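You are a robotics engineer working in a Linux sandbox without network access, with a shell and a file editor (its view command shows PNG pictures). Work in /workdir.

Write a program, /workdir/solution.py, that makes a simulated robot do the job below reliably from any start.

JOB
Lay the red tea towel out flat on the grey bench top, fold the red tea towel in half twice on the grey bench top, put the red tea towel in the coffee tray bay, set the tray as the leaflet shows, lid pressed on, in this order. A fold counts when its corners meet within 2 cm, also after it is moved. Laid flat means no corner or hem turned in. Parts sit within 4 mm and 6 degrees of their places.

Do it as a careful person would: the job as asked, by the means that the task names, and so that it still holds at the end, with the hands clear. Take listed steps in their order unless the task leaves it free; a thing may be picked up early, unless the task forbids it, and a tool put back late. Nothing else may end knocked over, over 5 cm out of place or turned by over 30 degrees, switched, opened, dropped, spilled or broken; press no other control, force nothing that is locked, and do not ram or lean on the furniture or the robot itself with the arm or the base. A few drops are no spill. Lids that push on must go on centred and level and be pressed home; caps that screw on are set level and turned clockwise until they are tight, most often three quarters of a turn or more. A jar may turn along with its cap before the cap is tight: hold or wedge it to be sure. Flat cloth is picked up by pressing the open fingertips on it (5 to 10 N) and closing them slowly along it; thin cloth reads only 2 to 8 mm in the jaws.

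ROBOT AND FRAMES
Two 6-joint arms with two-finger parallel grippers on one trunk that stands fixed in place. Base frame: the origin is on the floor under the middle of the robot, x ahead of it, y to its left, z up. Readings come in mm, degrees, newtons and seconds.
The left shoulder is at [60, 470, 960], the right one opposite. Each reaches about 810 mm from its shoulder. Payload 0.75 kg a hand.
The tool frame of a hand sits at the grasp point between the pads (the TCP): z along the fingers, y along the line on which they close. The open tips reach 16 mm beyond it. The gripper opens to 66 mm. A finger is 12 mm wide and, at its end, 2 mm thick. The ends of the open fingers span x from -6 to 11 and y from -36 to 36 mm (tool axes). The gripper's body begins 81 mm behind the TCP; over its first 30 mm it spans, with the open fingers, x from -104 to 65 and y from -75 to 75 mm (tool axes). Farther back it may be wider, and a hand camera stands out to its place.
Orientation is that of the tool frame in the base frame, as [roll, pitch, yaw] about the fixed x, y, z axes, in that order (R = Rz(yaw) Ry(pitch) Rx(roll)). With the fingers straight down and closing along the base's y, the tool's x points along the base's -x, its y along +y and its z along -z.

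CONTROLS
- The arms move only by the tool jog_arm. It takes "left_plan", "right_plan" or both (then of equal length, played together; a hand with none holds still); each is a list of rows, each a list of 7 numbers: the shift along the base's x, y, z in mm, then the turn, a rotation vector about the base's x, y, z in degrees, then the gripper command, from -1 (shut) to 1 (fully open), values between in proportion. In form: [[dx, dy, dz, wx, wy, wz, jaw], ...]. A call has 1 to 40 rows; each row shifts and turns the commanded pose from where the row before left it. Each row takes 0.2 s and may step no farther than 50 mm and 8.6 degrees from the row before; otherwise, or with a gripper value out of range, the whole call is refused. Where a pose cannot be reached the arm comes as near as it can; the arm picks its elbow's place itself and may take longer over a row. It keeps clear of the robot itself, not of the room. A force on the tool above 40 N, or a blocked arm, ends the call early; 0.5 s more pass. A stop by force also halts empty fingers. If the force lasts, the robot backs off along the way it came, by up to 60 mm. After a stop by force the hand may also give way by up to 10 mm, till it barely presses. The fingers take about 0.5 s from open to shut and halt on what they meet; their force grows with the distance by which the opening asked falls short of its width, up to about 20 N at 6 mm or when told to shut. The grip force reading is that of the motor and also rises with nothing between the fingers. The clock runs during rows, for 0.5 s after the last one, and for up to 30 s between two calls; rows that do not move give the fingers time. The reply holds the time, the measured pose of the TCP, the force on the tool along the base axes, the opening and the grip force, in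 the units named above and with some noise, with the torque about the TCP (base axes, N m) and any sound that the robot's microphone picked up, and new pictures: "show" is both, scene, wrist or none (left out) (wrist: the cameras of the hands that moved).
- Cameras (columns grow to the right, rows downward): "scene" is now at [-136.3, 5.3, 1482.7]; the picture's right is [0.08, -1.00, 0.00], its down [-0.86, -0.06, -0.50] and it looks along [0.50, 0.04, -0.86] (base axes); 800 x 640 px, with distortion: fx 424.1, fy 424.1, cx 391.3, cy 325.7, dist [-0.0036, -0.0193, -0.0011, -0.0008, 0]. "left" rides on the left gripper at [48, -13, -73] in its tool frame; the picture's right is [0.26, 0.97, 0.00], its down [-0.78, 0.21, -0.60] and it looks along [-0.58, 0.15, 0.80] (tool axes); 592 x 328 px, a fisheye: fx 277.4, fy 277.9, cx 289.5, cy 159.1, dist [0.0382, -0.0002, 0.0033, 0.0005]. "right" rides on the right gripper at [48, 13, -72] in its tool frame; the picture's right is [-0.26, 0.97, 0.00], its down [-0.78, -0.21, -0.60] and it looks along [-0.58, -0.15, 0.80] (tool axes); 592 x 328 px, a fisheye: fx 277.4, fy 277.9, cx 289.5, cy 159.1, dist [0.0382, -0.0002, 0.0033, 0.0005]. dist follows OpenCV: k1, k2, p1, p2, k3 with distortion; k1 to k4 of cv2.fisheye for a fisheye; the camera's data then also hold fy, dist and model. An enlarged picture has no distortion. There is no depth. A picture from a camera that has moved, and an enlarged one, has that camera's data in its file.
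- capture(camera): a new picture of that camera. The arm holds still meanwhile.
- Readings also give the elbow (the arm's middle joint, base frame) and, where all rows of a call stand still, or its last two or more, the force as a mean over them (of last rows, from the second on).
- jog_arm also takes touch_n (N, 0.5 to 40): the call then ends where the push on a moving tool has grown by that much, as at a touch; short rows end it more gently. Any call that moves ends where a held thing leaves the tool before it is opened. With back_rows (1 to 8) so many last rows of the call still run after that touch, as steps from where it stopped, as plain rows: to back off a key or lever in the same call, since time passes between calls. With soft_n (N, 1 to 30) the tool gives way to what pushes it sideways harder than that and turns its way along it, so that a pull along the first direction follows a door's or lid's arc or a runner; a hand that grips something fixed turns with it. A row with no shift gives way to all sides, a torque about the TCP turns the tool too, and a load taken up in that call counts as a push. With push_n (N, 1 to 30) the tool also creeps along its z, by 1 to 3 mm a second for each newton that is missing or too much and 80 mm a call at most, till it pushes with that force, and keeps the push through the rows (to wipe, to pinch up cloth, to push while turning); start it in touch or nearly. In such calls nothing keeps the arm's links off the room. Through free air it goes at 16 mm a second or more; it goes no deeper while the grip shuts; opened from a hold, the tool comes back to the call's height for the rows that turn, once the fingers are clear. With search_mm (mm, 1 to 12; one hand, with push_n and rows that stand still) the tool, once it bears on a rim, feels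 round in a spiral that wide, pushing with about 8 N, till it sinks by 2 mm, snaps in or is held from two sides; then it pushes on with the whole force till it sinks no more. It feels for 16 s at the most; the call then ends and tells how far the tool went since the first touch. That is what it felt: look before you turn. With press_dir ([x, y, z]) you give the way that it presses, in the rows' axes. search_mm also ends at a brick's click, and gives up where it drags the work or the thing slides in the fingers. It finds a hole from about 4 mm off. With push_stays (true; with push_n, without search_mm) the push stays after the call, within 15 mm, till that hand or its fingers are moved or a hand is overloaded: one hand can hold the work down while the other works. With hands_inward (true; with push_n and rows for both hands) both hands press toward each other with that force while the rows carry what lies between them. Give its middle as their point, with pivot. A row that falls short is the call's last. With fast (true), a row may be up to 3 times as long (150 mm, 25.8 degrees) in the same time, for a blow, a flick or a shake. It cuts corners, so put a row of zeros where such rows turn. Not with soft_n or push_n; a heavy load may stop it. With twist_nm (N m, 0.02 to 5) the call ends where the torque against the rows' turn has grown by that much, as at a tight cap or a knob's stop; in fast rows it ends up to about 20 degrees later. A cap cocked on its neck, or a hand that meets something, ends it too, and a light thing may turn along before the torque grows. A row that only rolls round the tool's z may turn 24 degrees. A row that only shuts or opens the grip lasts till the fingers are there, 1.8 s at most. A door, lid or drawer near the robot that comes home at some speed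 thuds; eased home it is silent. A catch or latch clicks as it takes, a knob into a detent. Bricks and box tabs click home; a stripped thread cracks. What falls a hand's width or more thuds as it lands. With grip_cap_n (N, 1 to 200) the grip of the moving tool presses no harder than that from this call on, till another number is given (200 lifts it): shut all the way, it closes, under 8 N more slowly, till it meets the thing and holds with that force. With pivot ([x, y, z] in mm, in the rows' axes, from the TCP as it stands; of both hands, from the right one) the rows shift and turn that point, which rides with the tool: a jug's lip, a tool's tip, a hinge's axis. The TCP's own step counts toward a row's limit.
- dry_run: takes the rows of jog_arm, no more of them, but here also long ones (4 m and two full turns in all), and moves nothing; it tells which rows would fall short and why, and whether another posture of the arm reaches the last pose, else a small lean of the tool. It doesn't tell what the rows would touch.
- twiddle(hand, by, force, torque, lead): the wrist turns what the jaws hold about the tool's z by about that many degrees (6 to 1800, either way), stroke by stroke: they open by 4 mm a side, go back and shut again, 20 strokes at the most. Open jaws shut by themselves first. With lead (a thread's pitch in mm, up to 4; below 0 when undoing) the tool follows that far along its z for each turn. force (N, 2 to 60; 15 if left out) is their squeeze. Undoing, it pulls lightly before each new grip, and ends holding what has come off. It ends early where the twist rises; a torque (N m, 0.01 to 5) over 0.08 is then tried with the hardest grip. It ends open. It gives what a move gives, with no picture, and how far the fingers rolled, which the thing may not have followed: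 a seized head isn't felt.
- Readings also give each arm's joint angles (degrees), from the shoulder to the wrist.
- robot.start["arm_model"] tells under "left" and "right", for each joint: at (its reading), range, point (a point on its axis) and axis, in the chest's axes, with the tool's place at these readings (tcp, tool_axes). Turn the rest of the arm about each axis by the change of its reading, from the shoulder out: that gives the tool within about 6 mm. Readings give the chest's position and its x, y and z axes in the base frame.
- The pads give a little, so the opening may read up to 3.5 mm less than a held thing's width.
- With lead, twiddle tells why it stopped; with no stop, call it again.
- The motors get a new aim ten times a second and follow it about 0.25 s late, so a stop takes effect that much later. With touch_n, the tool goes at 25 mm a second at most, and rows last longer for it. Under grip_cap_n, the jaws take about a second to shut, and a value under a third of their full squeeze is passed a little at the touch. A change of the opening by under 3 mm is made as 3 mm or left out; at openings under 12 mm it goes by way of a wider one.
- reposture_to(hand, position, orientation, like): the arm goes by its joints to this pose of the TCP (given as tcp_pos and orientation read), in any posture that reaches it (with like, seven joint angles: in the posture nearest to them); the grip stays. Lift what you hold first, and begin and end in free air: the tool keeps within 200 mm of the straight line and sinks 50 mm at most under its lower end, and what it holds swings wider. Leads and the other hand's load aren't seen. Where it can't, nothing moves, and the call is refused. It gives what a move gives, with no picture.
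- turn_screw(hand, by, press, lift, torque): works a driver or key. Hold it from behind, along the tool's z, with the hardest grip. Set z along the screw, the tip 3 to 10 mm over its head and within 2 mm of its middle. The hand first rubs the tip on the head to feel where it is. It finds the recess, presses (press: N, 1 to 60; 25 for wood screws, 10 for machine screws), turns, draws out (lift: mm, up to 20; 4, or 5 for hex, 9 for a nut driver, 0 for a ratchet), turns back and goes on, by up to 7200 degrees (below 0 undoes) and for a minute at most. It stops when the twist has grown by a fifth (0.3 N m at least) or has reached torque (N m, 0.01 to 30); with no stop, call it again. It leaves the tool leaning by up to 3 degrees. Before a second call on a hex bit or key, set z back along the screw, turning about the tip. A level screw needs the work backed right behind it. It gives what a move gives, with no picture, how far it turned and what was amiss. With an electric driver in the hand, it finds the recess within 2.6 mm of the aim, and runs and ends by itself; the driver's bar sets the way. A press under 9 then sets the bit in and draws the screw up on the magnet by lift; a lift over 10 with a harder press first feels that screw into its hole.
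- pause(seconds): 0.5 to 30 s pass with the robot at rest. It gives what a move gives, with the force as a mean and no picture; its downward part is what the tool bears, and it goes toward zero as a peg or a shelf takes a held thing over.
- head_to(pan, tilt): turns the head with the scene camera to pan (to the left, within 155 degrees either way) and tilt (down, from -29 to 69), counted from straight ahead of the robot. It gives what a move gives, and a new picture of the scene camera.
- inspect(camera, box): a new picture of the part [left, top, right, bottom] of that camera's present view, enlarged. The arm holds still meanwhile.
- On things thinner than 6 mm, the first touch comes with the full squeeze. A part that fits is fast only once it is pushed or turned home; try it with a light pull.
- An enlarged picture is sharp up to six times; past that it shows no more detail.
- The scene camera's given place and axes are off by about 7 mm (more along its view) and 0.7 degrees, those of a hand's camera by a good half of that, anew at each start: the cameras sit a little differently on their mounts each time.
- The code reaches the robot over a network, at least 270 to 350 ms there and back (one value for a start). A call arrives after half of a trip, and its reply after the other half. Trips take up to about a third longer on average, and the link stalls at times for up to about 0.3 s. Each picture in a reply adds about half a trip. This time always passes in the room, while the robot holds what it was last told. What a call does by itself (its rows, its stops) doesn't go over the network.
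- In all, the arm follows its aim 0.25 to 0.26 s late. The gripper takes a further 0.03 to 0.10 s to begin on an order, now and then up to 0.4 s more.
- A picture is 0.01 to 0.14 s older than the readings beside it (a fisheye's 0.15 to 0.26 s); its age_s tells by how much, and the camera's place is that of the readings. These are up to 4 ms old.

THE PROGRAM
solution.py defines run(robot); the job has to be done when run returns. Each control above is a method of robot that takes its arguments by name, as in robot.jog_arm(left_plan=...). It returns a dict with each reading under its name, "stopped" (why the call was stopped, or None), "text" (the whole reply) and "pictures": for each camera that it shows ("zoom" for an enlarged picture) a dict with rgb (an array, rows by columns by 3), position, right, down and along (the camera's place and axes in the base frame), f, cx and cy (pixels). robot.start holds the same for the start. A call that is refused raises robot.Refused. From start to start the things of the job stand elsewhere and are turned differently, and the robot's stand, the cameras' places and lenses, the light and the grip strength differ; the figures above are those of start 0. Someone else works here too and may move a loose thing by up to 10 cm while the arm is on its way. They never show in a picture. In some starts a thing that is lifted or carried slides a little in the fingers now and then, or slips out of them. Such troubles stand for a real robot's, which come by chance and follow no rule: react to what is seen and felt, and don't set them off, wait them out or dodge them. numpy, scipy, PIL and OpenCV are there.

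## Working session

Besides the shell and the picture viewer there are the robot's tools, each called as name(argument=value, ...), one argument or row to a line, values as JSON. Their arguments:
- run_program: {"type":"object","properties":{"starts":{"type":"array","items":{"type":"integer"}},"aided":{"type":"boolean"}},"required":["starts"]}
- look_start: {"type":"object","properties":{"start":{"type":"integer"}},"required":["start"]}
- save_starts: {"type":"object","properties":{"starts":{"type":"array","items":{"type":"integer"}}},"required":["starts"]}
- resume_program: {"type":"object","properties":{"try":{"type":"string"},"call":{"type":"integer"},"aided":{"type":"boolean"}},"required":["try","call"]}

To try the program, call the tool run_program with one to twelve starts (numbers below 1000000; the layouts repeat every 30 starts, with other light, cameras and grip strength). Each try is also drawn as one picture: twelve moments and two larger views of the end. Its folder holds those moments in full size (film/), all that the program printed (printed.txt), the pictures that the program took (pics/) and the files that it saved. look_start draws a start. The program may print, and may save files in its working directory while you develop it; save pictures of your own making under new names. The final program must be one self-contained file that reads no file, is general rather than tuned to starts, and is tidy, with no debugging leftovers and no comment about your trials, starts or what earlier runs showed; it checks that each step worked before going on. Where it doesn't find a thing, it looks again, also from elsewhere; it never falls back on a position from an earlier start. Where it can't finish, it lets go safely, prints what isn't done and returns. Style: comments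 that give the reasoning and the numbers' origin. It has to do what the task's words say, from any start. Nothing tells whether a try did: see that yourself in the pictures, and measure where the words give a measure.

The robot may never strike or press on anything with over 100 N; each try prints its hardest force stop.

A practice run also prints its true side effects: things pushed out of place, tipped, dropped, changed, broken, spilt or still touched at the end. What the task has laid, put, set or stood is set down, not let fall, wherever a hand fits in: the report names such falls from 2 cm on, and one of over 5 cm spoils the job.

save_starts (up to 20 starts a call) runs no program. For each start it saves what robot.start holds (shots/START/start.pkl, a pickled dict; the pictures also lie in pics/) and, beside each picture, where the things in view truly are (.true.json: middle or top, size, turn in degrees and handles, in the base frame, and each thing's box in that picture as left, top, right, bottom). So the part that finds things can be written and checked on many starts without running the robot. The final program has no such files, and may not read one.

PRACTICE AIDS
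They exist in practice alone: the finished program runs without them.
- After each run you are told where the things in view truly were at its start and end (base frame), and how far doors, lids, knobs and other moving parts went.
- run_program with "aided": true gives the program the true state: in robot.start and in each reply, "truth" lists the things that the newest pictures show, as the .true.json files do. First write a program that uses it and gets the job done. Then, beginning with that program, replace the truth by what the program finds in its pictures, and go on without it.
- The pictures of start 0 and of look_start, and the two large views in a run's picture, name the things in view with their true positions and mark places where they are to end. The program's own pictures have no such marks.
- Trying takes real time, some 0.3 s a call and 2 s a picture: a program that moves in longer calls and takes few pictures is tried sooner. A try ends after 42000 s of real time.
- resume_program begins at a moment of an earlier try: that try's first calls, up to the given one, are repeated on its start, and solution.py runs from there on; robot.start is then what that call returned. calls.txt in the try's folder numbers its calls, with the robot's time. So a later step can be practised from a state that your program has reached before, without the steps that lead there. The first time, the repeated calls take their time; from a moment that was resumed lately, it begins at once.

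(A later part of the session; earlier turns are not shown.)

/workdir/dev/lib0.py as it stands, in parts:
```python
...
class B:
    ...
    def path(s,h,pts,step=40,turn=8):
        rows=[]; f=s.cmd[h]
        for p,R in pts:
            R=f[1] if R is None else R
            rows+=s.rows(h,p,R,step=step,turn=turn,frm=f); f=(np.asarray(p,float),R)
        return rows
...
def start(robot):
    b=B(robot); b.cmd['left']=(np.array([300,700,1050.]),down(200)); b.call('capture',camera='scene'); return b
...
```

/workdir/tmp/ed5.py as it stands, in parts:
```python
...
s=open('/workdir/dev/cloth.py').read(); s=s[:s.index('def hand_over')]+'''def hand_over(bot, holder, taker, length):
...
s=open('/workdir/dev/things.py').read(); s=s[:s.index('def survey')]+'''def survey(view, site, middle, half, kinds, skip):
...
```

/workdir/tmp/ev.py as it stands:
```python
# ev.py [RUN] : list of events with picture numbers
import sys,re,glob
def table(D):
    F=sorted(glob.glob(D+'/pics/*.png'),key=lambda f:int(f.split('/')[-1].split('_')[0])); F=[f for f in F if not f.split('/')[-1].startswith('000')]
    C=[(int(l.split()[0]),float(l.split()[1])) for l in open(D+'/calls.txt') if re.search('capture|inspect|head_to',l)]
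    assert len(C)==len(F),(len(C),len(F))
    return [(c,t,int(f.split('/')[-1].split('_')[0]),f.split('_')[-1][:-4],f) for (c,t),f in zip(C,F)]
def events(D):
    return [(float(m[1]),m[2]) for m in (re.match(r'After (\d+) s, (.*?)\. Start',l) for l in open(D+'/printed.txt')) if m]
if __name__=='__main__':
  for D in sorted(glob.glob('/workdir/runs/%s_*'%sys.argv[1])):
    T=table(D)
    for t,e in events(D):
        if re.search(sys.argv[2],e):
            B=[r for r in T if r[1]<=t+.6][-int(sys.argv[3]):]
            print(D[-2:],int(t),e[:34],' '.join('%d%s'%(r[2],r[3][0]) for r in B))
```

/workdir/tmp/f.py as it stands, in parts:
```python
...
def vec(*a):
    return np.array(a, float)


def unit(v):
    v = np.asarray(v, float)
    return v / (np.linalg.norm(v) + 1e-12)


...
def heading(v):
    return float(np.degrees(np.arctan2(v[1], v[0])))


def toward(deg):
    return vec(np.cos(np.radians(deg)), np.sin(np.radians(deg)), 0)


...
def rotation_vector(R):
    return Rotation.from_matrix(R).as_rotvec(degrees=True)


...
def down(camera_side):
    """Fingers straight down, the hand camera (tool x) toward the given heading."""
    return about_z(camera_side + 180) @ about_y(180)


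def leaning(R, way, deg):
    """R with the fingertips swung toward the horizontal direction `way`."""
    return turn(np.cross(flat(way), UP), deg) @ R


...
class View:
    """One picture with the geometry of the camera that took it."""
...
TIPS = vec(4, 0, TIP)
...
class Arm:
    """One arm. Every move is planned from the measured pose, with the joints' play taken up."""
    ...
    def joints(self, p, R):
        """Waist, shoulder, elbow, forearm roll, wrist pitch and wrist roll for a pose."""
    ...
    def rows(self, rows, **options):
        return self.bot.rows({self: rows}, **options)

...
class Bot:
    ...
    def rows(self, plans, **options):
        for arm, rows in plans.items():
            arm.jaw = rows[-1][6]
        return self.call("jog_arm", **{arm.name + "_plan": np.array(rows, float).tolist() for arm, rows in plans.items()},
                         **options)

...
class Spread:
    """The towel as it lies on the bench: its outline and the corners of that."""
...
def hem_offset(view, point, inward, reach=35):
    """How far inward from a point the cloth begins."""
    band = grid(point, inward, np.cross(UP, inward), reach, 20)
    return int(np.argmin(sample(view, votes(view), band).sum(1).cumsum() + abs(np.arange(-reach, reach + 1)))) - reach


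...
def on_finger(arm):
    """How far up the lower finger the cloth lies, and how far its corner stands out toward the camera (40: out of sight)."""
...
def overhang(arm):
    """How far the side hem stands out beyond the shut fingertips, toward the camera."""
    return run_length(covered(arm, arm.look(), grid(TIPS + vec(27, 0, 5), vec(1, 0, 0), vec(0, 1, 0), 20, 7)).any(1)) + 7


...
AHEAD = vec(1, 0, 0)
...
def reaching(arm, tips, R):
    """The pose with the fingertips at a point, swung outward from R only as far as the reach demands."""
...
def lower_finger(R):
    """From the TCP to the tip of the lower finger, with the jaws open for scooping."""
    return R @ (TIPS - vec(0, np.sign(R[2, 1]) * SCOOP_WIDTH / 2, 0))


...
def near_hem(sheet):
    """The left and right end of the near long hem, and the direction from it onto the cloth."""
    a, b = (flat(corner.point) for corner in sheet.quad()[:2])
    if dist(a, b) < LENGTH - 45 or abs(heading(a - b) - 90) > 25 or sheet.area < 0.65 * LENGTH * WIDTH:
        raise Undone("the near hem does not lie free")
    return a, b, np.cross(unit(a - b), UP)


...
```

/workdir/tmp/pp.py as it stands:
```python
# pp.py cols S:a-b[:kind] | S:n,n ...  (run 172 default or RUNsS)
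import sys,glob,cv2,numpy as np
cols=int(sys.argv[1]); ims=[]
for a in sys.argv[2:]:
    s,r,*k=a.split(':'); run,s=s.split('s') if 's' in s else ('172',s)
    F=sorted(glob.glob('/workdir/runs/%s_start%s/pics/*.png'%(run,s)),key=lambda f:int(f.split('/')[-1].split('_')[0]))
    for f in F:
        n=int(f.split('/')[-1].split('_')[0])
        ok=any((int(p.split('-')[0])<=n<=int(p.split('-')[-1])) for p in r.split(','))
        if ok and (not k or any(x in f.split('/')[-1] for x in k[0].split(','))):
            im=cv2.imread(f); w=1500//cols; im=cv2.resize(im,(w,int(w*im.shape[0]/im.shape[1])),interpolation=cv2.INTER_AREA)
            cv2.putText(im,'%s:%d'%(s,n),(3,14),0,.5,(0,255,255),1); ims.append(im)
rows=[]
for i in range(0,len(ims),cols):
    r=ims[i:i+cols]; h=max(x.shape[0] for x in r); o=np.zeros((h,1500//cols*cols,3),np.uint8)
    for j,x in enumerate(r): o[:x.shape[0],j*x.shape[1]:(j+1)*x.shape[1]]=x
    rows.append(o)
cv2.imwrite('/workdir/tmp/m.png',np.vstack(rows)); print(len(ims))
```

```bash
cd /workdir; cat > tmp/tr.py <<'E'
import sys; sys.path.insert(0,'/workdir/tmp')
import json,glob,re,pickle
from f import *
from ev import table,events
np.set_printoptions(precision=0,suppress=True,linewidth=200)
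def load(f):
    j=json.load(open(f[:-4]+'.json')); j['rgb']=cv2.imread(f)[...,::-1]; return View(j)
def hand(f):
    j=json.load(open(f[:-4]+'.json')); k=1 if 'left' in f.split('/')[-1] else -1
    A=np.column_stack([unit([.26*k,.97,0]),unit([-.78,.21*k,-.6]),unit([-.58,.15*k,.8])]); R=np.column_stack([j['right'],j['down'],j['along']])@np.linalg.inv(A)
    U,_,V=np.linalg.svd(R); R=U@V
    return np.array(j['position'])-R@vec(48,-13*k,-72.5),R
class FA:
    def __init__(s,f,w=63): s.f=f; s.p,s.R=hand(f); s.width=w
    def look(s): return load(s.f)
def takes(D):
    """each take_near_hem: dragged zoom, pleat pics, right traces, left traces"""
    T=table(D); s=''.join(r[3][0] for r in T); out=[]
    for m in re.finditer(r'szsz((?:lll)+)(r{4,})(l*)(r?)',s):
        z=T[m.start()+3]; pl=T[m.end(1)-1]
        def split(rs):
            G=[]
            for i,r in enumerate(rs):
                if i+1<len(rs) and rs[i+1][0]==r[0]+1: G.append([])
                if G: G[-1].append(r)
            return G
        Lp=T[m.start(3):m.end(3)-len(m[4])] if m[3] else []
        out.append(dict(sheet=T[m.start()+1],z=z,pl=pl,npl=len(m[1])//3,R=split(T[m.start(2):m.end(2)]),L=split(Lp),ok=bool(m[4] and m[3]),D=D,end=m.end()))
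    return out
def tile(ims,cols,w,out='/workdir/tmp/m.png'):
    ims=[cv2.resize(i,(w,int(w*i.shape[0]/i.shape[1])),interpolation=cv2.INTER_AREA) for i in ims]; rows=[]
    for i in range(0,len(ims),cols):
        r=ims[i:i+cols]; h=max(x.shape[0] for x in r); r=[np.pad(x,((0,h-x.shape[0]),(0,0),(0,0))) for x in r]; r+=[np.zeros((h,w,3),np.uint8)]*(cols-len(r)); rows.append(np.hstack(r))
    cv2.imwrite(out,np.vstack(rows))
if __name__=='__main__':
  for D in sorted(glob.glob('/workdir/runs/%s_*'%sys.argv[1])):
    for t in takes(D):
        try: a,b,u=near_hem(Spread(load(t['z'][4])))
        except Undone: continue
        v=unit(a-b); p,R=hand(t['pl'][4]); pl=p+R@TIPS
        g=t['R'][0]
        if len(g)<4: continue
        p,R=hand(g[2][4]); tip=p+lower_finger(R); 
        off=hem_offset(load(g[2][4]),tip+26*u-15*v,u)
        print(D[-2:],'%4d'%t['z'][2],'b',b[:2],'hd %3.0f'%heading(u),'pleat %4.0f'%((pl-b)@u),t['npl'],'entry %4.0f %4.0f z%4.0f off %3d'%((tip-b)@v+45,(tip-b)@u,tip[2],off),'lies %2d'%on_finger(FA(g[3][4]))[0],'R',[len(x)-3 for x in t['R']],'L',[len(x)-3 for x in t['L']],'OK' if t['ok'] else '--')
E
python3 tmp/tr.py 172
```

```text
60  170 b [357. -73.] hd  -1 pleat   26 1 entry  180  -49 z 738 off   6 lies 24 R [3] L [4] OK
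60  400 b [359. -72.] hd  -0 pleat   26 1 entry  186  -57 z 738 off   6 lies 36 R [3] L [4] OK
60 1037 b [361. -49.] hd  -1 pleat    4 1 entry  183  -58 z 738 off   0 lies 28 R [4] L [3] OK
60 1115 b [369. -74.] hd   1 pleat   19 1 entry  171  -53 z 738 off   3 lies 36 R [4] L [4] OK
60 1195 b [359. -70.] hd  -1 pleat   22 1 entry  156  -43 z 738 off   6 lies 33 R [3] L [4] OK
60 1340 b [361. -74.] hd   1 pleat   12 1 entry  175  -58 z 738 off   1 lies 37 R [4] L [4] OK
60 1420 b [364. -69.] hd   1 pleat   26 1 entry  156  -43 z 738 off   5 lies 39 R [2] L [6] OK
60 1775 b [357. -73.] hd  -1 pleat   26 1 entry  166  -42 z 738 off   3 lies 33 R [4] L [6] OK
60 1857 b [364. -72.] hd   0 pleat   28 1 entry  156  -53 z 738 off   6 lies 35 R [4] L [6] OK
60 2216 b [365. -71.] hd   1 pleat   27 1 entry  155  -58 z 738 off  -1 lies  0 R [1, 2] L [5] OK
60 2577 b [360. -54.] hd  -0 pleat   24 1 entry  183  -55 z 738 off   7 lies 30 R [4] L [5] OK
60 2656 b [359. -69.] hd  -1 pleat   26 1 entry  170  -33 z 738 off   5 lies 24 R [4] L [5] OK
60 2828 b [360. -69.] hd   2 pleat   14 1 entry  180  -59 z 738 off   5 lies 30 R [4] L [3] OK
60 2903 b [362. -70.] hd  -0 pleat   29 1 entry  185  -45 z 738 off   7 lies 24 R [4] L [6] OK
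61  146 b [ 358. -182.] hd  -2 pleat    9 1 entry  206  -60 z 742 off  -3 lies  0 R [1, 1] L [] --
61  530 b [ 366. -192.] hd  -0 pleat   21 1 entry  208  -46 z 741 off  17 lies 10 R [4] L [6] OK
61  614 b [ 372. -199.] hd   1 pleat   12 1 entry  203  -71 z 741 off  -1 lies 25 R [4] L [4] OK
62  220 b [ 361. -199.] hd  -0 pleat   -1 1 entry  204  -61 z 740 off -25 lies 27 R [5] L [5] OK
62  309 b [ 365. -191.] hd   0 pleat    9 1 entry  208  -64 z 742 off -35 lies 13 R [2] L [5] OK
62  705 b [ 361. -195.] hd  -1 pleat    2 1 entry  206  -64 z 741 off -24 lies 46 R [4] L [4, 2] OK
62  804 b [ 365. -195.] hd   0 pleat    7 2 entry  211  -65 z 740 off  -4 lies 26 R [5, 5] L [6] OK
62 1051 b [ 364. -199.] hd   1 pleat    2 1 entry  201  -66 z 741 off -22 lies 45 R [3] L [5, 5] --
62 1245 b [ 360. -199.] hd  -1 pleat   -2 1 entry  207  -54 z 741 off -27 lies  6 R [1, 1] L [] --
62 1384 b [ 365. -197.] hd   1 pleat    6 1 entry  206  -62 z 740 off  -7 lies 24 R [3] L [5] OK
62 1465 b [ 366. -189.] hd   1 pleat    8 1 entry  208  -67 z 741 off -17 lies 41 R [3] L [5, 3] OK
62 1682 b [ 365. -193.] hd   0 pleat    5 1 entry  205  -66 z 741 off -17 lies 35 R [3] L [5] OK
62 1761 b [ 364. -195.] hd   0 pleat    5 1 entry  196  -63 z 741 off -15 lies 37 R [4] L [5] OK
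63  173 b [ 364. -203.] hd  -0 pleat   13 1 entry  161  -46 z 741 off   2 lies 23 R [3] L [4] OK
63  258 b [ 366. -206.] hd  -0 pleat   10 1 entry  189  -63 z 741 off  -8 lies 46 R [2] L [3] OK
63 1079 b [ 364. -209.] hd  -0 pleat   12 1 entry  188  -61 z 741 off   4 lies 37 R [3] L [4] OK
63 1155 b [ 368. -206.] hd   1 pleat   13 1 entry  183  -56 z 741 off   9 lies 25 R [3] L [4] OK
63 1233 b [ 366. -205.] hd   0 pleat   17 1 entry  171  -64 z 741 off  -4 lies 40 R [3] L [5] OK
63 1509 b [ 363. -207.] hd  -0 pleat   12 1 entry  189  -61 z 741 off  -7 lies 42 R [3] L [6] OK
63 1590 b [ 366. -210.] hd  -0 pleat    8 1 entry  208  -59 z 741 off  15 lies  7 R [2, 1] L [] --
63 1735 b [ 366. -203.] hd   1 pleat   13 1 entry  181  -60 z 741 off   6 lies 27 R [4] L [4] OK
63 1812 b [ 365. -205.] hd  -0 pleat   19 1 entry  196  -60 z 741 off  13 lies 25 R [3] L [4] OK
63 1887 b [ 362. -202.] hd  -0 pleat   15 1 entry  179  -59 z 741 off  -5 lies 40 R [2] L [3] OK
63 2113 b [ 366. -211.] hd  -0 pleat   14 1 entry  192  -57 z 741 off   7 lies 26 R [4] L [3] OK
63 2189 b [ 366. -207.] hd   0 pleat   14 1 entry  184  -61 z 741 off   7 lies 31 R [4] L [4] OK
63 2497 b [ 365. -208.] hd  -0 pleat   17 1 entry  170  -51 z 741 off   8 lies 24 R [4] L [7] OK
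64  291 b [ 364. -123.] hd  -1 pleat    6 1 entry  198  -61 z 742 off -12 lies 39 R [4] L [5] OK
64  377 b [ 363. -128.] hd   0 pleat    5 1 entry  192  -61 z 741 off -12 lies 34 R [2] L [5] OK
64  456 b [ 360. -124.] hd  -0 pleat    6 1 entry  185  -59 z 741 off -13 lies 41 R [4] L [6] OK
64  672 b [ 361. -125.] hd   0 pleat    4 1 entry  180  -60 z 741 off  -6 lies 30 R [4] L [6] OK
64  755 b [ 368. -130.] hd   1 pleat    3 1 entry  195  -66 z 741 off -14 lies 39 R [2] L [5] OK
65  315 b [ 358. -201.] hd  -0 pleat   13 1 entry  169  -55 z 742 off  -2 lies 44 R [3] L [6, 4] OK
65  785 b [ 363. -195.] hd   0 pleat   10 1 entry  175  -53 z 742 off   6 lies 40 R [3] L [6] OK
65  866 b [ 363. -194.] hd  -0 pleat   13 1 entry  178  -56 z 742 off   7 lies 24 R [3] L [4] OK
66  146 b [ 360. -156.] hd  -1 pleat   20 1 entry  189  -60 z 746 off -12 lies 41 R [3] L [7, 5] --
66  362 b [ 354. -161.] hd  -0 pleat   12 1 entry  183  -44 z 746 off   1 lies 23 R [5] L [8] OK
66  454 b [ 362. -158.] hd   1 pleat   18 1 entry  188  -61 z 747 off  -3 lies 38 R [4] L [8, 6] --
66  643 b [ 362. -159.] hd   5 pleat   15 1 entry  194  -58 z 746 off  -4 lies 33 R [3] L [8, 6] --
66  933 b [ 358. -158.] hd  -1 pleat   15 1 entry  187  -60 z 746 off  -2 lies 44 R [4] L [8, 4] OK
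66 1041 b [ 362. -158.] hd  -1 pleat   25 1 entry  183  -47 z 746 off   7 lies 30 R [4] L [1, 6] OK
67  240 b [ 359. -205.] hd  -1 pleat   21 1 entry  188  -18 z 750 off  -9 lies 51 R [5] L [8, 6] OK
67  360 b [ 359. -199.] hd  -1 pleat   19 1 entry  190  -56 z 750 off   4 lies 44 R [4] L [8, 5] OK
67  475 b [ 362. -199.] hd  -1 pleat   20 1 entry  209  -43 z 750 off   2 lies 13 R [1, 1] L [] --
67  616 b [ 368. -206.] hd   0 pleat   -2 1 entry  210  -37 z 750 off  -6 lies 18 R [1, 1] L [] --
67  809 b [ 366. -194.] hd   1 pleat   13 1 entry  210  -44 z 750 off  -2 lies 19 R [1, 1] L [] --
67 1002 b [ 368. -204.] hd   2 pleat   21 1 entry  208  -34 z 750 off  -3 lies 25 R [5] L [7] OK
67 1089 b [ 360. -201.] hd  -0 pleat   19 1 entry  199  -56 z 750 off   1 lies  8 R [1, 1] L [] --
67 1228 b [ 369. -207.] hd   1 pleat   20 1 entry  181  -35 z 750 off  -9 lies 43 R [4] L [8, 6] OK
67 1342 b [ 360. -200.] hd  -0 pleat   18 1 entry  206  -58 z 750 off   5 lies 14 R [1, 1] L [] --
67 1481 b [ 352. -190.] hd  -2 pleat   22 1 entry  194  -35 z 750 off  -5 lies 46 R [4] L [6] OK
67 1565 b [ 363. -201.] hd   0 pleat   15 1 entry  206  -56 z 750 off   6 lies 36 R [4] L [7] OK
67 1649 b [ 365. -206.] hd   0 pleat   17 1 entry  209  -33 z 750 off -14 lies 20 R [4, 1] L [] --
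67 1818 b [ 362. -200.] hd  -0 pleat   22 1 entry  211  -44 z 750 off   6 lies 41 R [1, 4] L [6] OK
67 2202 b [ 366. -175.] hd  -0 pleat    5 1 entry  200  -55 z 750 off   1 lies 26 R [4] L [4] OK
67 2282 b [ 366. -202.] hd  -0 pleat   -5 1 entry  188  -53 z 750 off  -6 lies 51 R [5] L [3] OK
67 2362 b [ 364. -199.] hd   0 pleat   15 1 entry  195  -31 z 750 off  -1 lies 34 R [5] L [8] OK
67 2683 b [ 360. -195.] hd  -2 pleat   12 1 entry  210  -56 z 750 off  -4 lies 29 R [2, 6] L [6] OK
67 2785 b [ 367. -201.] hd   0 pleat   18 1 entry  183  -46 z 750 off  -2 lies 39 R [4] L [6] OK
67 3125 b [ 358. -200.] hd  -0 pleat   18 1 entry  212  -49 z 750 off   3 lies  6 R [1, 5] L [] --
68  213 b [ 365. -187.] hd   0 pleat    7 2 entry  172  -33 z 744 off  -7 lies 20 R [4] L [7] OK
68  526 b [ 367. -189.] hd   1 pleat   14 1 entry  216  -45 z 744 off  -4 lies  7 R [1, 1] L [] --
68  731 b [ 366. -187.] hd  -0 pleat    8 1 entry  192  -70 z 744 off  -5 lies 41 R [3] L [5, 4] OK
68  833 b [ 362. -184.] hd  -1 pleat   12 1 entry  187  -43 z 744 off  -6 lies 29 R [2] L [5] OK
68 1094 b [ 361. -183.] hd  -1 pleat   13 1 entry  192  -50 z 744 off   0 lies 38 R [4] L [6] OK
68 1540 b [ 359. -187.] hd  -1 pleat   12 1 entry  193  -41 z 744 off  -1 lies 39 R [4] L [6] OK
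69  149 b [ 360. -193.] hd  -0 pleat   20 1 entry  205  -38 z 748 off   3 lies 20 R [5] L [7] OK
69  246 b [ 362. -197.] hd  -0 pleat   26 1 entry  206  -38 z 748 off   3 lies 21 R [5] L [5] OK
69  476 b [ 362. -187.] hd  -0 pleat   29 1 entry  192  -43 z 748 off  24 lies 44 R [4] L [5] OK
69  560 b [ 368. -194.] hd   0 pleat   22 1 entry  209  -39 z 748 off   6 lies  0 R [1, 1] L [] --
69  742 b [ 365. -199.] hd   0 pleat   21 1 entry  198  -44 z 748 off   7 lies 30 R [5] L [5] OK
69 1289 b [ 362. -187.] hd  -0 pleat   25 1 entry  210  -31 z 748 off   9 lies  0 R [1, 1] L [4] OK
69 1376 b [ 363. -192.] hd  -0 pleat   24 1 entry  208  -56 z 748 off  12 lies 22 R [4] L [6] OK
69 1459 b [ 362. -191.] hd  -1 pleat   27 1 entry  210  -25 z 747 off   7 lies  0 R [1, 1] L [] --
69 1625 b [ 370. -202.] hd   1 pleat   19 1 entry  207  -32 z 748 off   3 lies 25 R [6] L [6] OK
69 1713 b [ 365. -194.] hd   1 pleat   28 1 entry  206  -32 z 748 off   3 lies  0 R [1, 1] L [] --
69 1932 b [ 363. -197.] hd   0 pleat   25 1 entry  205  -29 z 747 off  -3 lies  0 R [1, 1] L [] --
69 2116 b [ 368. -201.] hd   1 pleat   19 1 entry  207  -44 z 748 off   4 lies  6 R [5] L [7] OK
69 2202 b [ 362. -193.] hd  -0 pleat   26 1 entry  207  -29 z 748 off   8 lies  0 R [1, 1] L [] --
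69 2368 b [ 368. -199.] hd   0 pleat    0 1 entry  206  -37 z 748 off -10 lies  0 R [1, 1] L [] --
69 2516 b [ 364. -196.] hd  -0 pleat   22 1 entry  203  -42 z 747 off   6 lies 20 R [5] L [6] OK
69 2602 b [ 361. -186.] hd  -0 pleat   23 1 entry  207  -39 z 747 off   7 lies 23 R [5] L [7] OK
69 2881 b [ 368. -203.] hd   1 pleat   12 1 entry  212  -19 z 748 off  -2 lies  1 R [6, 1] L [] --
69 3055 b [ 365. -195.] hd  -0 pleat   20 1 entry  206  -36 z 748 off  -6 lies  0 R [1, 1] L [] --
70  150 b [ 366. -161.] hd  -0 pleat   10 1 entry  189  -63 z 742 off  -1 lies 38 R [3] L [4] OK
70  576 b [ 361. -158.] hd  -1 pleat   11 1 entry  175  -60 z 742 off  -4 lies 13 R [1, 3] L [4] OK
70  668 b [ 364. -158.] hd  -1 pleat    7 1 entry  185  -64 z 742 off -11 lies 43 R [3] L [5] OK
70  750 b [ 364. -159.] hd  -0 pleat   12 1 entry  172  -64 z 742 off  -5 lies 13 R [1, 3] L [4] OK
70 1044 b [ 360. -161.] hd  -1 pleat   10 1 entry  182  -61 z 742 off -11 lies 44 R [1, 2] L [5] OK
70 1137 b [ 366. -164.] hd   0 pleat    9 1 entry  187  -64 z 742 off  -6 lies 39 R [4] L [6] OK
70 1399 b [ 368. -165.] hd   1 pleat   11 1 entry  172  -46 z 742 off  -1 lies 29 R [4, 4] L [6] OK
70 1505 b [ 363. -161.] hd   0 pleat    6 1 entry  175  -64 z 742 off  -7 lies 46 R [4] L [4] OK
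70 1584 b [ 362. -163.] hd  -0 pleat   10 1 entry  170  -53 z 741 off  -3 lies 39 R [5] L [7] OK
70 1824 b [ 402. -185.] hd   9 pleat   -6 1 entry  174  -59 z 742 off -27 lies 22 R [2, 1] L [] --
70 1997 b [ 365. -140.] hd  -3 pleat   -9 1 entry  188  -65 z 742 off -17 lies 45 R [4] L [5] OK
70 2077 b [ 362. -160.] hd   0 pleat    2 1 entry  173  -62 z 742 off  -9 lies 51 R [3, 5] L [] --
70 2260 b [ 414. -182.] hd   8 pleat  -12 1 entry  146  -57 z 743 off -35 lies 32 R [1] L [5] OK
70 2335 b [ 364. -161.] hd  -0 pleat    4 1 entry  182  -65 z 742 off -13 lies 49 R [3] L [5] OK
70 2413 b [ 366. -162.] hd   0 pleat    6 1 entry  164  -61 z 742 off  -5 lies 34 R [4] L [6] OK
70 2603 b [ 368. -164.] hd   1 pleat    7 1 entry  181  -66 z 742 off  -6 lies 41 R [3] L [6] OK
70 2683 b [ 366. -165.] hd   0 pleat    3 1 entry  183  -64 z 742 off -16 lies 49 R [3] L [5] OK
70 2761 b [ 362. -161.] hd  -1 pleat   11 1 entry  173  -59 z 742 off  -2 lies 33 R [3] L [4] OK
70 2943 b [ 359. -142.] hd  -3 pleat  -16 1 entry  185  -60 z 742 off -13 lies 28 R [4] L [7, 5] OK
70 3051 b [ 359. -159.] hd  -1 pleat    8 1 entry  186  -62 z 742 off -12 lies 40 R [3] L [1, 5] OK
71  150 b [ 361. -148.] hd   0 pleat   13 1 entry  203  -54 z 744 off  -4 lies 16 R [4] L [5] OK
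```

```bash
cd /workdir; python3 tmp/ev.py 172 "far end|first fold" 26 | cut -c1-200; python3 tmp/ev.py 172 "second fold|meet|apart" 30 | cut -c1-220
```

```text
60 420 the towel's far end does not lie f 134r 135r 141r 158s 159z 169s 170z 172l 173l 179l 186r 187r 190r 195r 197r 200r 206l 207l 211l 216l 219l 221l 223l 227l 228r 230z
60 842 the towel's far end does not lie f 363z 368l 369l 374l 389s 390z 399s 400z 402l 403l 408l 415r 416r 419r 424r 426r 428r 434l 435l 439l 444l 446l 448l 450l 454l 455r
60 2475 the towel's far end does not lie f 1165l 1167l 1171l 1172r 1184s 1185z 1194s 1195z 1197l 1198l 1203l 1209r 1210r 1213r 1218r 1220r 1222r 1228l 1229l 1232l 1237l 1239l 1241l 1243l 1247l 1248r
60 3854 the towel's far end does not lie f 1846s 1847z 1856s 1857z 1859l 1860l 1865l 1871r 1872r 1875r 1880r 1882r 1884r 1886r 1892l 1893l 1896l 1901l 1903l 1905l 1907l 1909l 1911l 1915l 1916r 1918z
60 4684 the first fold is askew (24 mm) 2247r 2250r 2255r 2257r 2263l 2264l 2267l 2272l 2274l 2276l 2278l 2280l 2284l 2285r 2287z 2290l 2291r 2293z 2295z 2297z 2299z 2301l 2302r 2304l 2305r 2311s
60 5520 the towel's far end does not lie f 2634r 2645s 2646z 2655s 2656z 2658l 2659l 2664l 2671r 2672r 2675r 2680r 2682r 2684r 2686r 2692l 2693l 2696l 2701l 2703l 2705l 2707l 2709l 2713l 2714r 2716z
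60 6052 the towel's far end does not lie f 2892s 2893z 2902s 2903z 2905l 2906l 2911l 2917r 2918r 2921r 2926r 2928r 2930r 2932r 2938l 2939l 2942l 2947l 2949l 2951l 2953l 2955l 2957l 2961l 2962r 2964z
62 1706 the first fold is askew (72 mm) 872r 874r 876r 882l 883l 886l 891l 893l 896l 898l 900l 902l 906l 907r 909z 912l 913r 915z 917z 919z 921z 923z 925l 926r 928l 929r
62 2945 the first fold is askew (23 mm) 1508l 1510l 1512l 1514l 1516l 1522l 1523l 1526l 1531l 1533l 1535l 1539l 1540r 1542z 1546l 1547r 1549z 1551z 1553z 1555z 1557z 1559l 1560r 1562l 1563r 1569s
67 4854 the first fold is askew (38 mm) 2404l 2409l 2411l 2413l 2415l 2417l 2419l 2421l 2423l 2427l 2428r 2430z 2433l 2434r 2436z 2438z 2440z 2442z 2444z 2446z 2448z 2450l 2451r 2453l 2454r 2460s
68 1779 the first fold is askew (57 mm) 841l 848r 849r 852r 857r 859r 865l 866l 869l 875l 877l 879l 881l 883l 887l 888r 890z 893l 894r 896z 898z 900l 901r 903l 904r 910s
69 619 the first fold is askew (22 mm) 301l 303l 305l 307l 311l 312r 314z 317l 318r 320z 322z 324z 327z 329z 331z 333z 335z 337z 339z 341z 343l 344r 346l 347r 354s 355z
70 418 the first fold is askew (18 mm) 180r 187l 188l 191l 197l 199l 201l 203l 208l 209r 211z 214l 215r 217z 219z 221z 224z 226z 228z 230z 232l 233r 235l 236r 243s 244z
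70 1513 the first fold is askew (23 mm) 804l 809l 811l 813l 815l 819l 820r 822z 825l 826r 829z 831z 833z 835z 837z 839z 841z 843z 845z 847z 849l 850r 852l 853r 859s 860z
70 2214 the first fold is askew (31 mm) 1182l 1184l 1186l 1188l 1190l 1192l 1197l 1198r 1200z 1203l 1204r 1206z 1208z 1210z 1212z 1214z 1216z 1218z 1220z 1222z 1224l 1225r 1227l 1228r 1234s 1235z
70 6178 the first fold is askew (28 mm) 3086l 3089l 3094l 3099l 3100l 3103l 3108l 3110l 3112l 3114l 3116l 3120l 3121r 3123z 3126l 3127r 3129z 3131z 3133z 3135z 3137z 3139l 3140r 3142l 3143r 3149s
60 3146 the second fold is askew (25 mm) 1487z 1489z 1491z 1493z 1495l 1496r 1498l 1499r 1506s 1507z 1508z 1509z 1518s 1519z 1521l 1522l 1527l 1534r 1535r 1538r 1545z 1548l 1549r 1552l 1553r 1555l 1556r 1558l 1559r 1565s
62 820 the second fold is askew (34 mm) 384z 386z 388z 391l 392r 394l 395r 401s 402z 403z 404z 413s 414z 416l 417l 422l 428r 429r 432r 440z 443l 444r 447l 448r 450l 451r 453l 454r 461s 462z
63 921 the corners do not meet (29 mm) 409r 416z 419l 420r 424l 425r 427l 428r 430l 431r 437s 438z 439z 440s 441z 442s 451s 452z 454l 456l 457l 462l 476s 477z 478s 479z 480z 482l 484l 485z
63 2628 the second fold is askew (59 mm) 1305z 1307z 1309z 1311z 1313l 1314r 1316l 1317r 1323s 1324z 1325z 1326z 1335s 1336z 1338l 1339l 1344l 1352r 1353r 1356r 1363z 1366l 1367r 1370l 1371r 1373l 1374r 1376l 1377r 1383s
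63 4682 the fold came apart on the way (24 2295l 2300l 2308r 2309r 2312r 2319z 2322l 2323r 2326l 2327r 2329l 2330r 2332l 2333r 2339s 2340z 2341z 2342s 2343z 2344s 2353s 2354z 2356l 2358l 2359l 2364l 2376s 2377z 2378s 237
65 994 the corners do not meet (26 mm) 464r 472z 475l 476r 479l 480r 482l 483r 485l 486r 493s 494z 495z 496s 497z 498s 507s 508z 510l 512l 513l 518l 533s 534z 535s 536z 537z 539l 541l 542z
67 4026 the corners do not meet (18 mm) 1961r 1968z 1971l 1972r 1975l 1976r 1978l 1979r 1981l 1982r 1988s 1989z 1990z 1991s 1992z 1993s 2002s 2003z 2005l 2007l 2008l 2013l 2025s 2026z 2027s 2028z 2029z 2031l 2033l 2034z
67 5894 the corners do not meet (28 mm) 2912r 2919z 2922l 2923r 2926l 2927r 2929l 2930r 2932l 2933r 2939s 2940z 2941z 2942s 2943z 2944s 2953s 2954z 2956l 2958l 2959l 2964l 2978s 2979z 2980s 2981z 2982z 2984l 2986l 2987z
68 720 the second fold is askew (72 mm) 307z 309z 311z 313z 315l 316r 318l 319r 326s 327z 328z 329z 339s 340z 342l 343l 348l 354r 355r 358r 365z 369l 370r 373l 374r 376l 377r 379l 380r 386s
68 2468 the second fold is askew (56 mm) 1170z 1172z 1174z 1176z 1178z 1180l 1181r 1183l 1184r 1190s 1191z 1192z 1193z 1202s 1203z 1205l 1206l 1211l 1218r 1219r 1222r 1229z 1232l 1233r 1236l 1237r 1239l 1240r 1242l 1243r
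69 1699 the second fold is askew (66 mm) 819z 821z 823z 825z 827l 828r 830l 831r 837s 838z 839z 840z 849s 850z 852l 853l 858l 866r 867r 870r 877z 880l 881r 884l 885r 887l 888r 890l 891r 898s
69 5437 the second fold is askew (31 mm) 2684z 2686z 2688z 2690z 2692l 2693r 2695l 2696r 2702s 2703z 2704z 2705z 2714s 2715z 2717l 2718l 2723l 2728r 2729r 2732r 2739z 2742l 2743r 2746l 2747r 2749l 2750r 2752l 2753r 2759s
```

```bash
cd /workdir; python3 tmp/pp.py 5 60:159,170,230,457,1250,1918,2716,2964,2287,2312 62:909,936,1570 67:2430,2461 68:890,911 69:314,355 70:211,244,860,1235,3123,3150
```

```text
25
```

View /workdir/tmp/m.png

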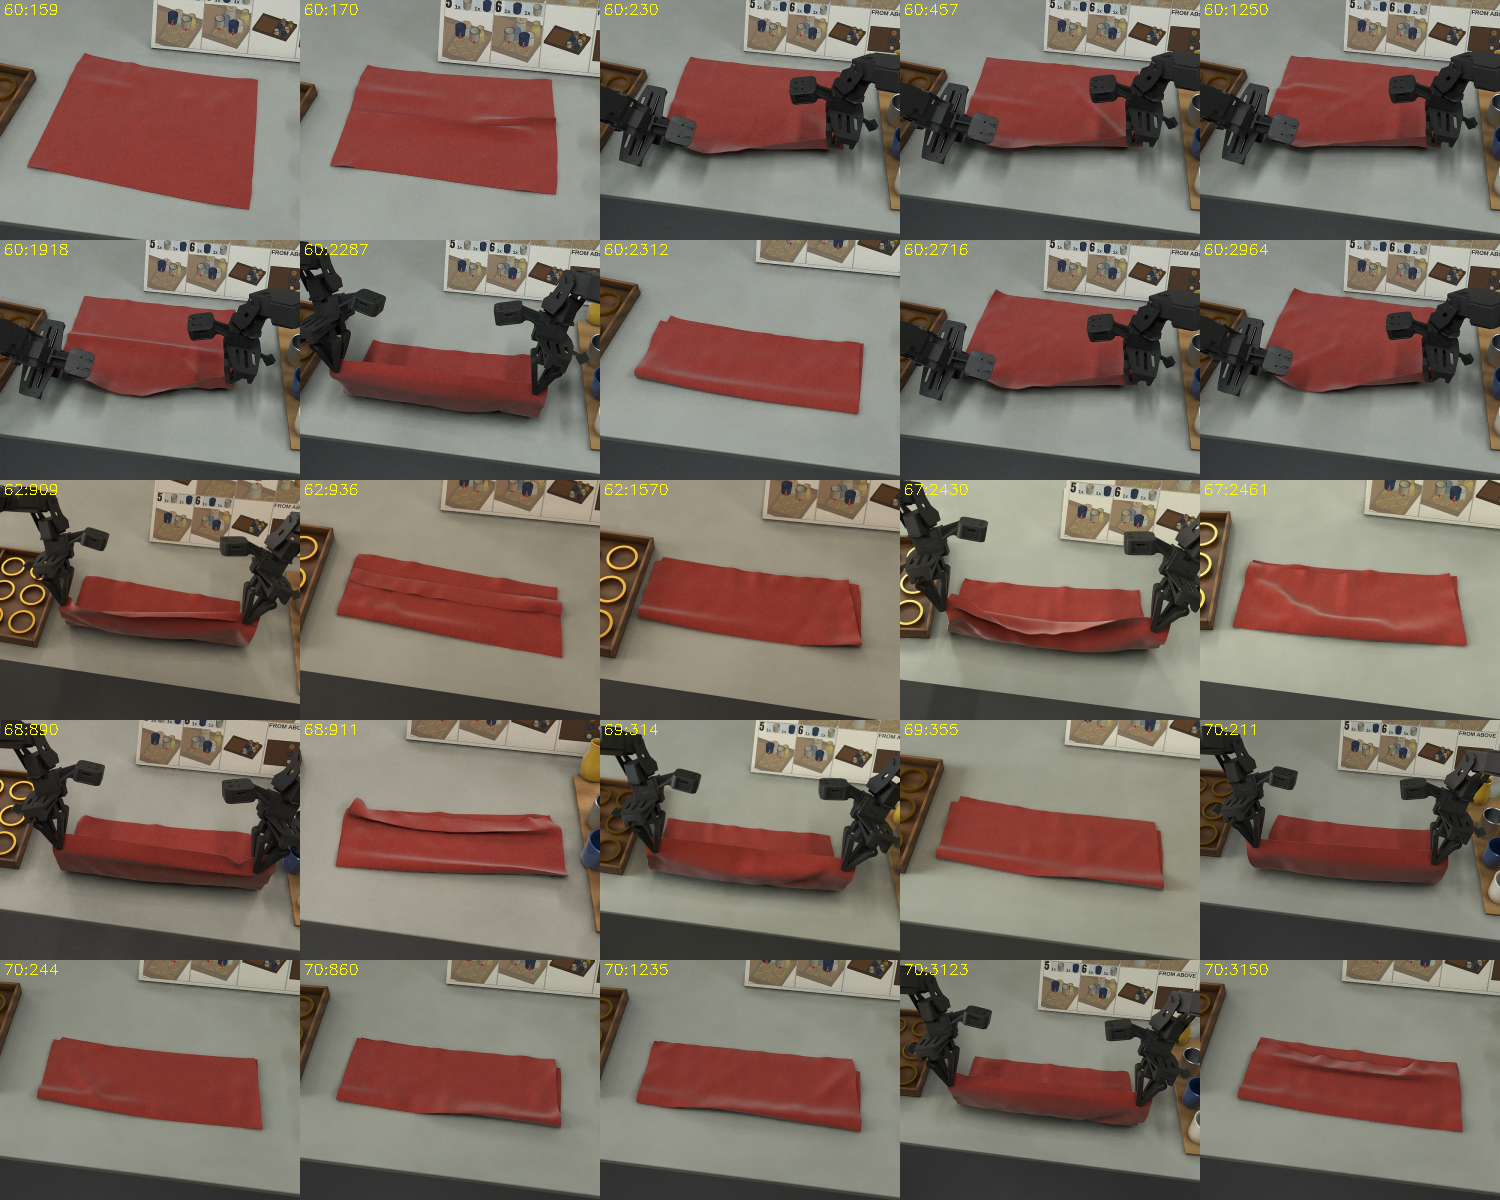

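```bash
cd /workdir; python3 tmp/pp.py 6 60:1519,1545,1566 62:414,440,462 63:1336,1363,1384 68:340,365,387 68:1203,1229,1250 69:850,877,899 69:2715,2739,2760 63:2319,2340,2379 63:438,479,485 65:494,536,542 67:1989,2028,2034 67:2940,2981,2987; python3 - <<'E'
import sys; sys.path.insert(0,'/workdir/tmp')
from ev import table
D='/workdir/runs/172_start60'; T=table(D); C={int(l.split()[0]):float(l.split()[1]) for l in open(D+'/calls.txt')}
for n in (230,457,1250,1918,2716,2964,2287):
    c=[r[0] for r in T if r[2]==n][0]; print(n,c,[round(C[k]-C[k-1],1) for k in range(c-4,c+4)])
E
```

```text
36
230 196 [1.9, 0.5, 0.6, 1.3, 0.3, 2.3, 2.0, 4.5]
457 413 [1.7, 0.4, 0.6, 1.3, 0.4, 2.0, 2.0, 4.9]
1250 1192 [1.8, 0.3, 0.6, 1.3, 0.4, 1.9, 2.1, 5.1]
1918 1856 [1.7, 0.4, 0.6, 1.3, 0.4, 2.0, 1.9, 5.0]
2716 2654 [1.8, 0.4, 0.7, 1.3, 0.3, 2.1, 2.1, 4.6]
2964 2902 [1.8, 0.3, 0.6, 1.5, 0.4, 2.1, 2.1, 4.5]
2287 2225 [1.8, 0.5, 0.5, 4.7, 0.4, 2.4, 2.1, 0.4]
```

View /workdir/tmp/m.png

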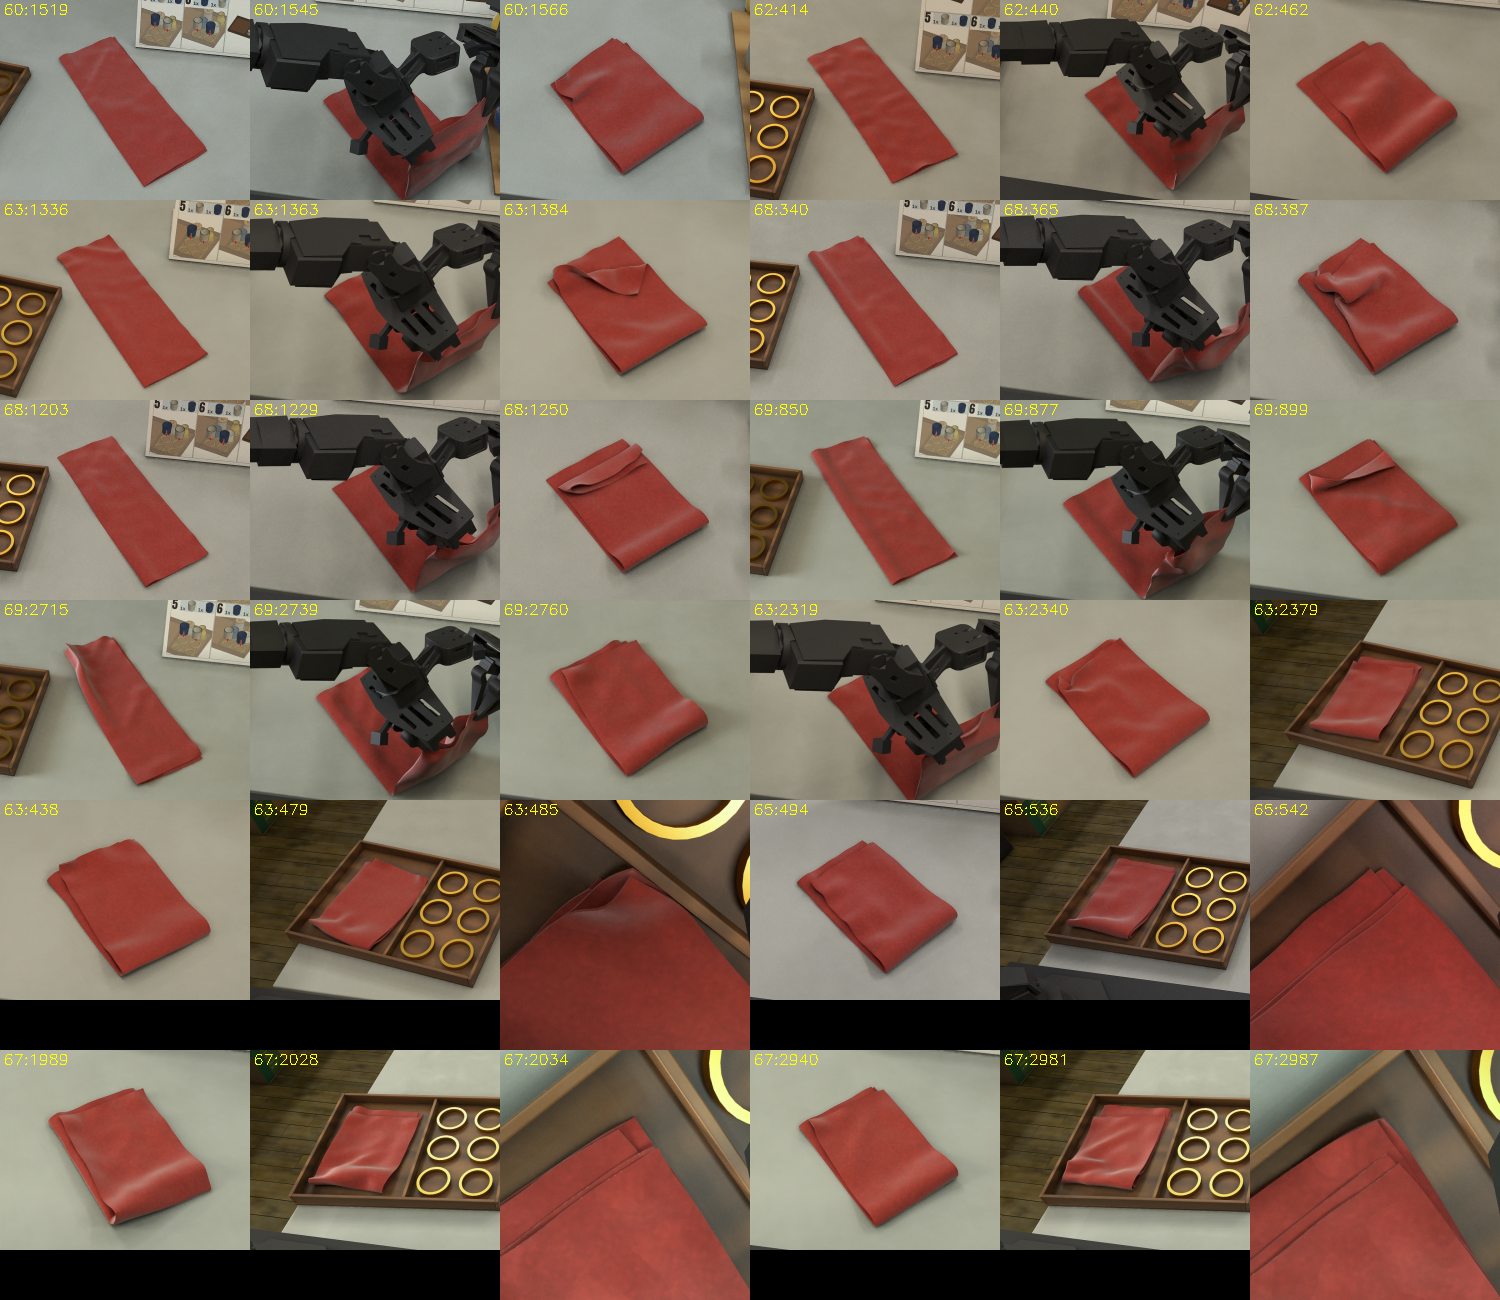

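```bash
cd /workdir; cat > tmp/t2.py <<'E'
import sys; sys.path.insert(0,'/workdir/tmp')
from tr import *
class B: now={'left_gripper_width':0,'right_gripper_width':0}
A={n:Arm(B,n) for n in ('left','right')}
def F(s,n): return glob.glob('/workdir/runs/172_start%d/pics/%03d_*.png'%(s,n))[0]
if __name__=='__main__':
 for s,n in ((60,227),(60,454),(60,1247),(60,1915),(60,2284),(62,906),(70,208)):
  for k,name in enumerate(A):
    p,R=hand(F(s,n+k)); a=A[name]; print(s,n,name,p+R@TIPS,a.joints(p,R),'over',overhang(FA(F(s,n+k))),end='  ')
  print()
 for name,a in A.items():
  for x,z,lean in ((80,55,0),(45, 112, -15), (0, 130, -21), (18, 117, -28)):
    R=leaning(leaning(down(90*a.side),toward(-90*a.side),15),AHEAD,lean); p,Q=reaching(a,vec(285+x,122+a.side*183,740+z),R); print(name,p,a.joints(p,Q),rotation_vector(Q@R.T))
E
python3 tmp/t2.py; python3 tmp/pp.py 2 60:227,228,230,1918
```

```text
60 227 left [358. 303. 763.] [-35.  15. 141.  84.   8. -26.] over 29  60 227 right [369. -49. 779.] [ 48.  42.  79.  17.  55. -50.] over 34  
60 454 left [364. 302. 763.] [-34.  16. 140.  81.   8. -23.] over 31  60 454 right [374. -49. 779.] [ 48.  43.  77.  17.  56. -51.] over 31  
60 1247 left [363. 301. 763.] [-35.  16. 140.  84.   8. -25.] over 31  60 1247 right [373. -48. 778.] [ 48.  43.  78.  17.  56. -50.] over 28  
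60 1915 left [374. 312. 762.] [-32.  16. 139.  83.   7. -23.] over 30  60 1915 right [383. -45. 779.] [ 47.  44.  75.  17.  57. -51.] over 29  
60 2284 left [372. 307. 763.] [-33.  16. 139.  79.   8. -21.] over 22  60 2284 right [385. -47. 780.] [ 47.  44.  74.  16.  58. -51.] over 33  
62 906 left [357. 151. 788.] [-42.  25. 109. -17.  37.  61.] over 32  62 906 right [ 356. -186.  796.] [ 38.  21. 113.  19.  38. -68.] over 30  
70 208 left [383. 191. 786.] [-35.  25. 109. -19.  39.  69.] over 30  70 208 right [ 382. -148.  793.] [ 40.  28. 102.  17.  43. -63.] over 28  
left [365. 305. 811.] [-20.  15. 126. -24.  37.  89.] [0. 0. 0.]
left [334. 305. 868.] [-19.  10. 119. -22.  62.  81.] [0. 0. 0.]
left [291. 305. 885.] [-21.   5. 124. -23.  68.  79.] [0. 0. 0.]
left [311. 305. 872.] [-18.  14. 116. -24.  73.  80.] [0. 0. 0.]
right [365. -61. 811.] [ 49.  35.  89.  14.  45. -49.] [0. 0. 0.]
right [334. -61. 868.] [ 48.  32.  83.  23.  65. -50.] [0. 0. 0.]
right [291. -61. 885.] [ 50.  28.  87.  28.  68. -48.] [0. 0. 0.]
right [311. -61. 872.] [ 46.  35.  80.  32.  76. -51.] [0. 0. 0.]
4
```

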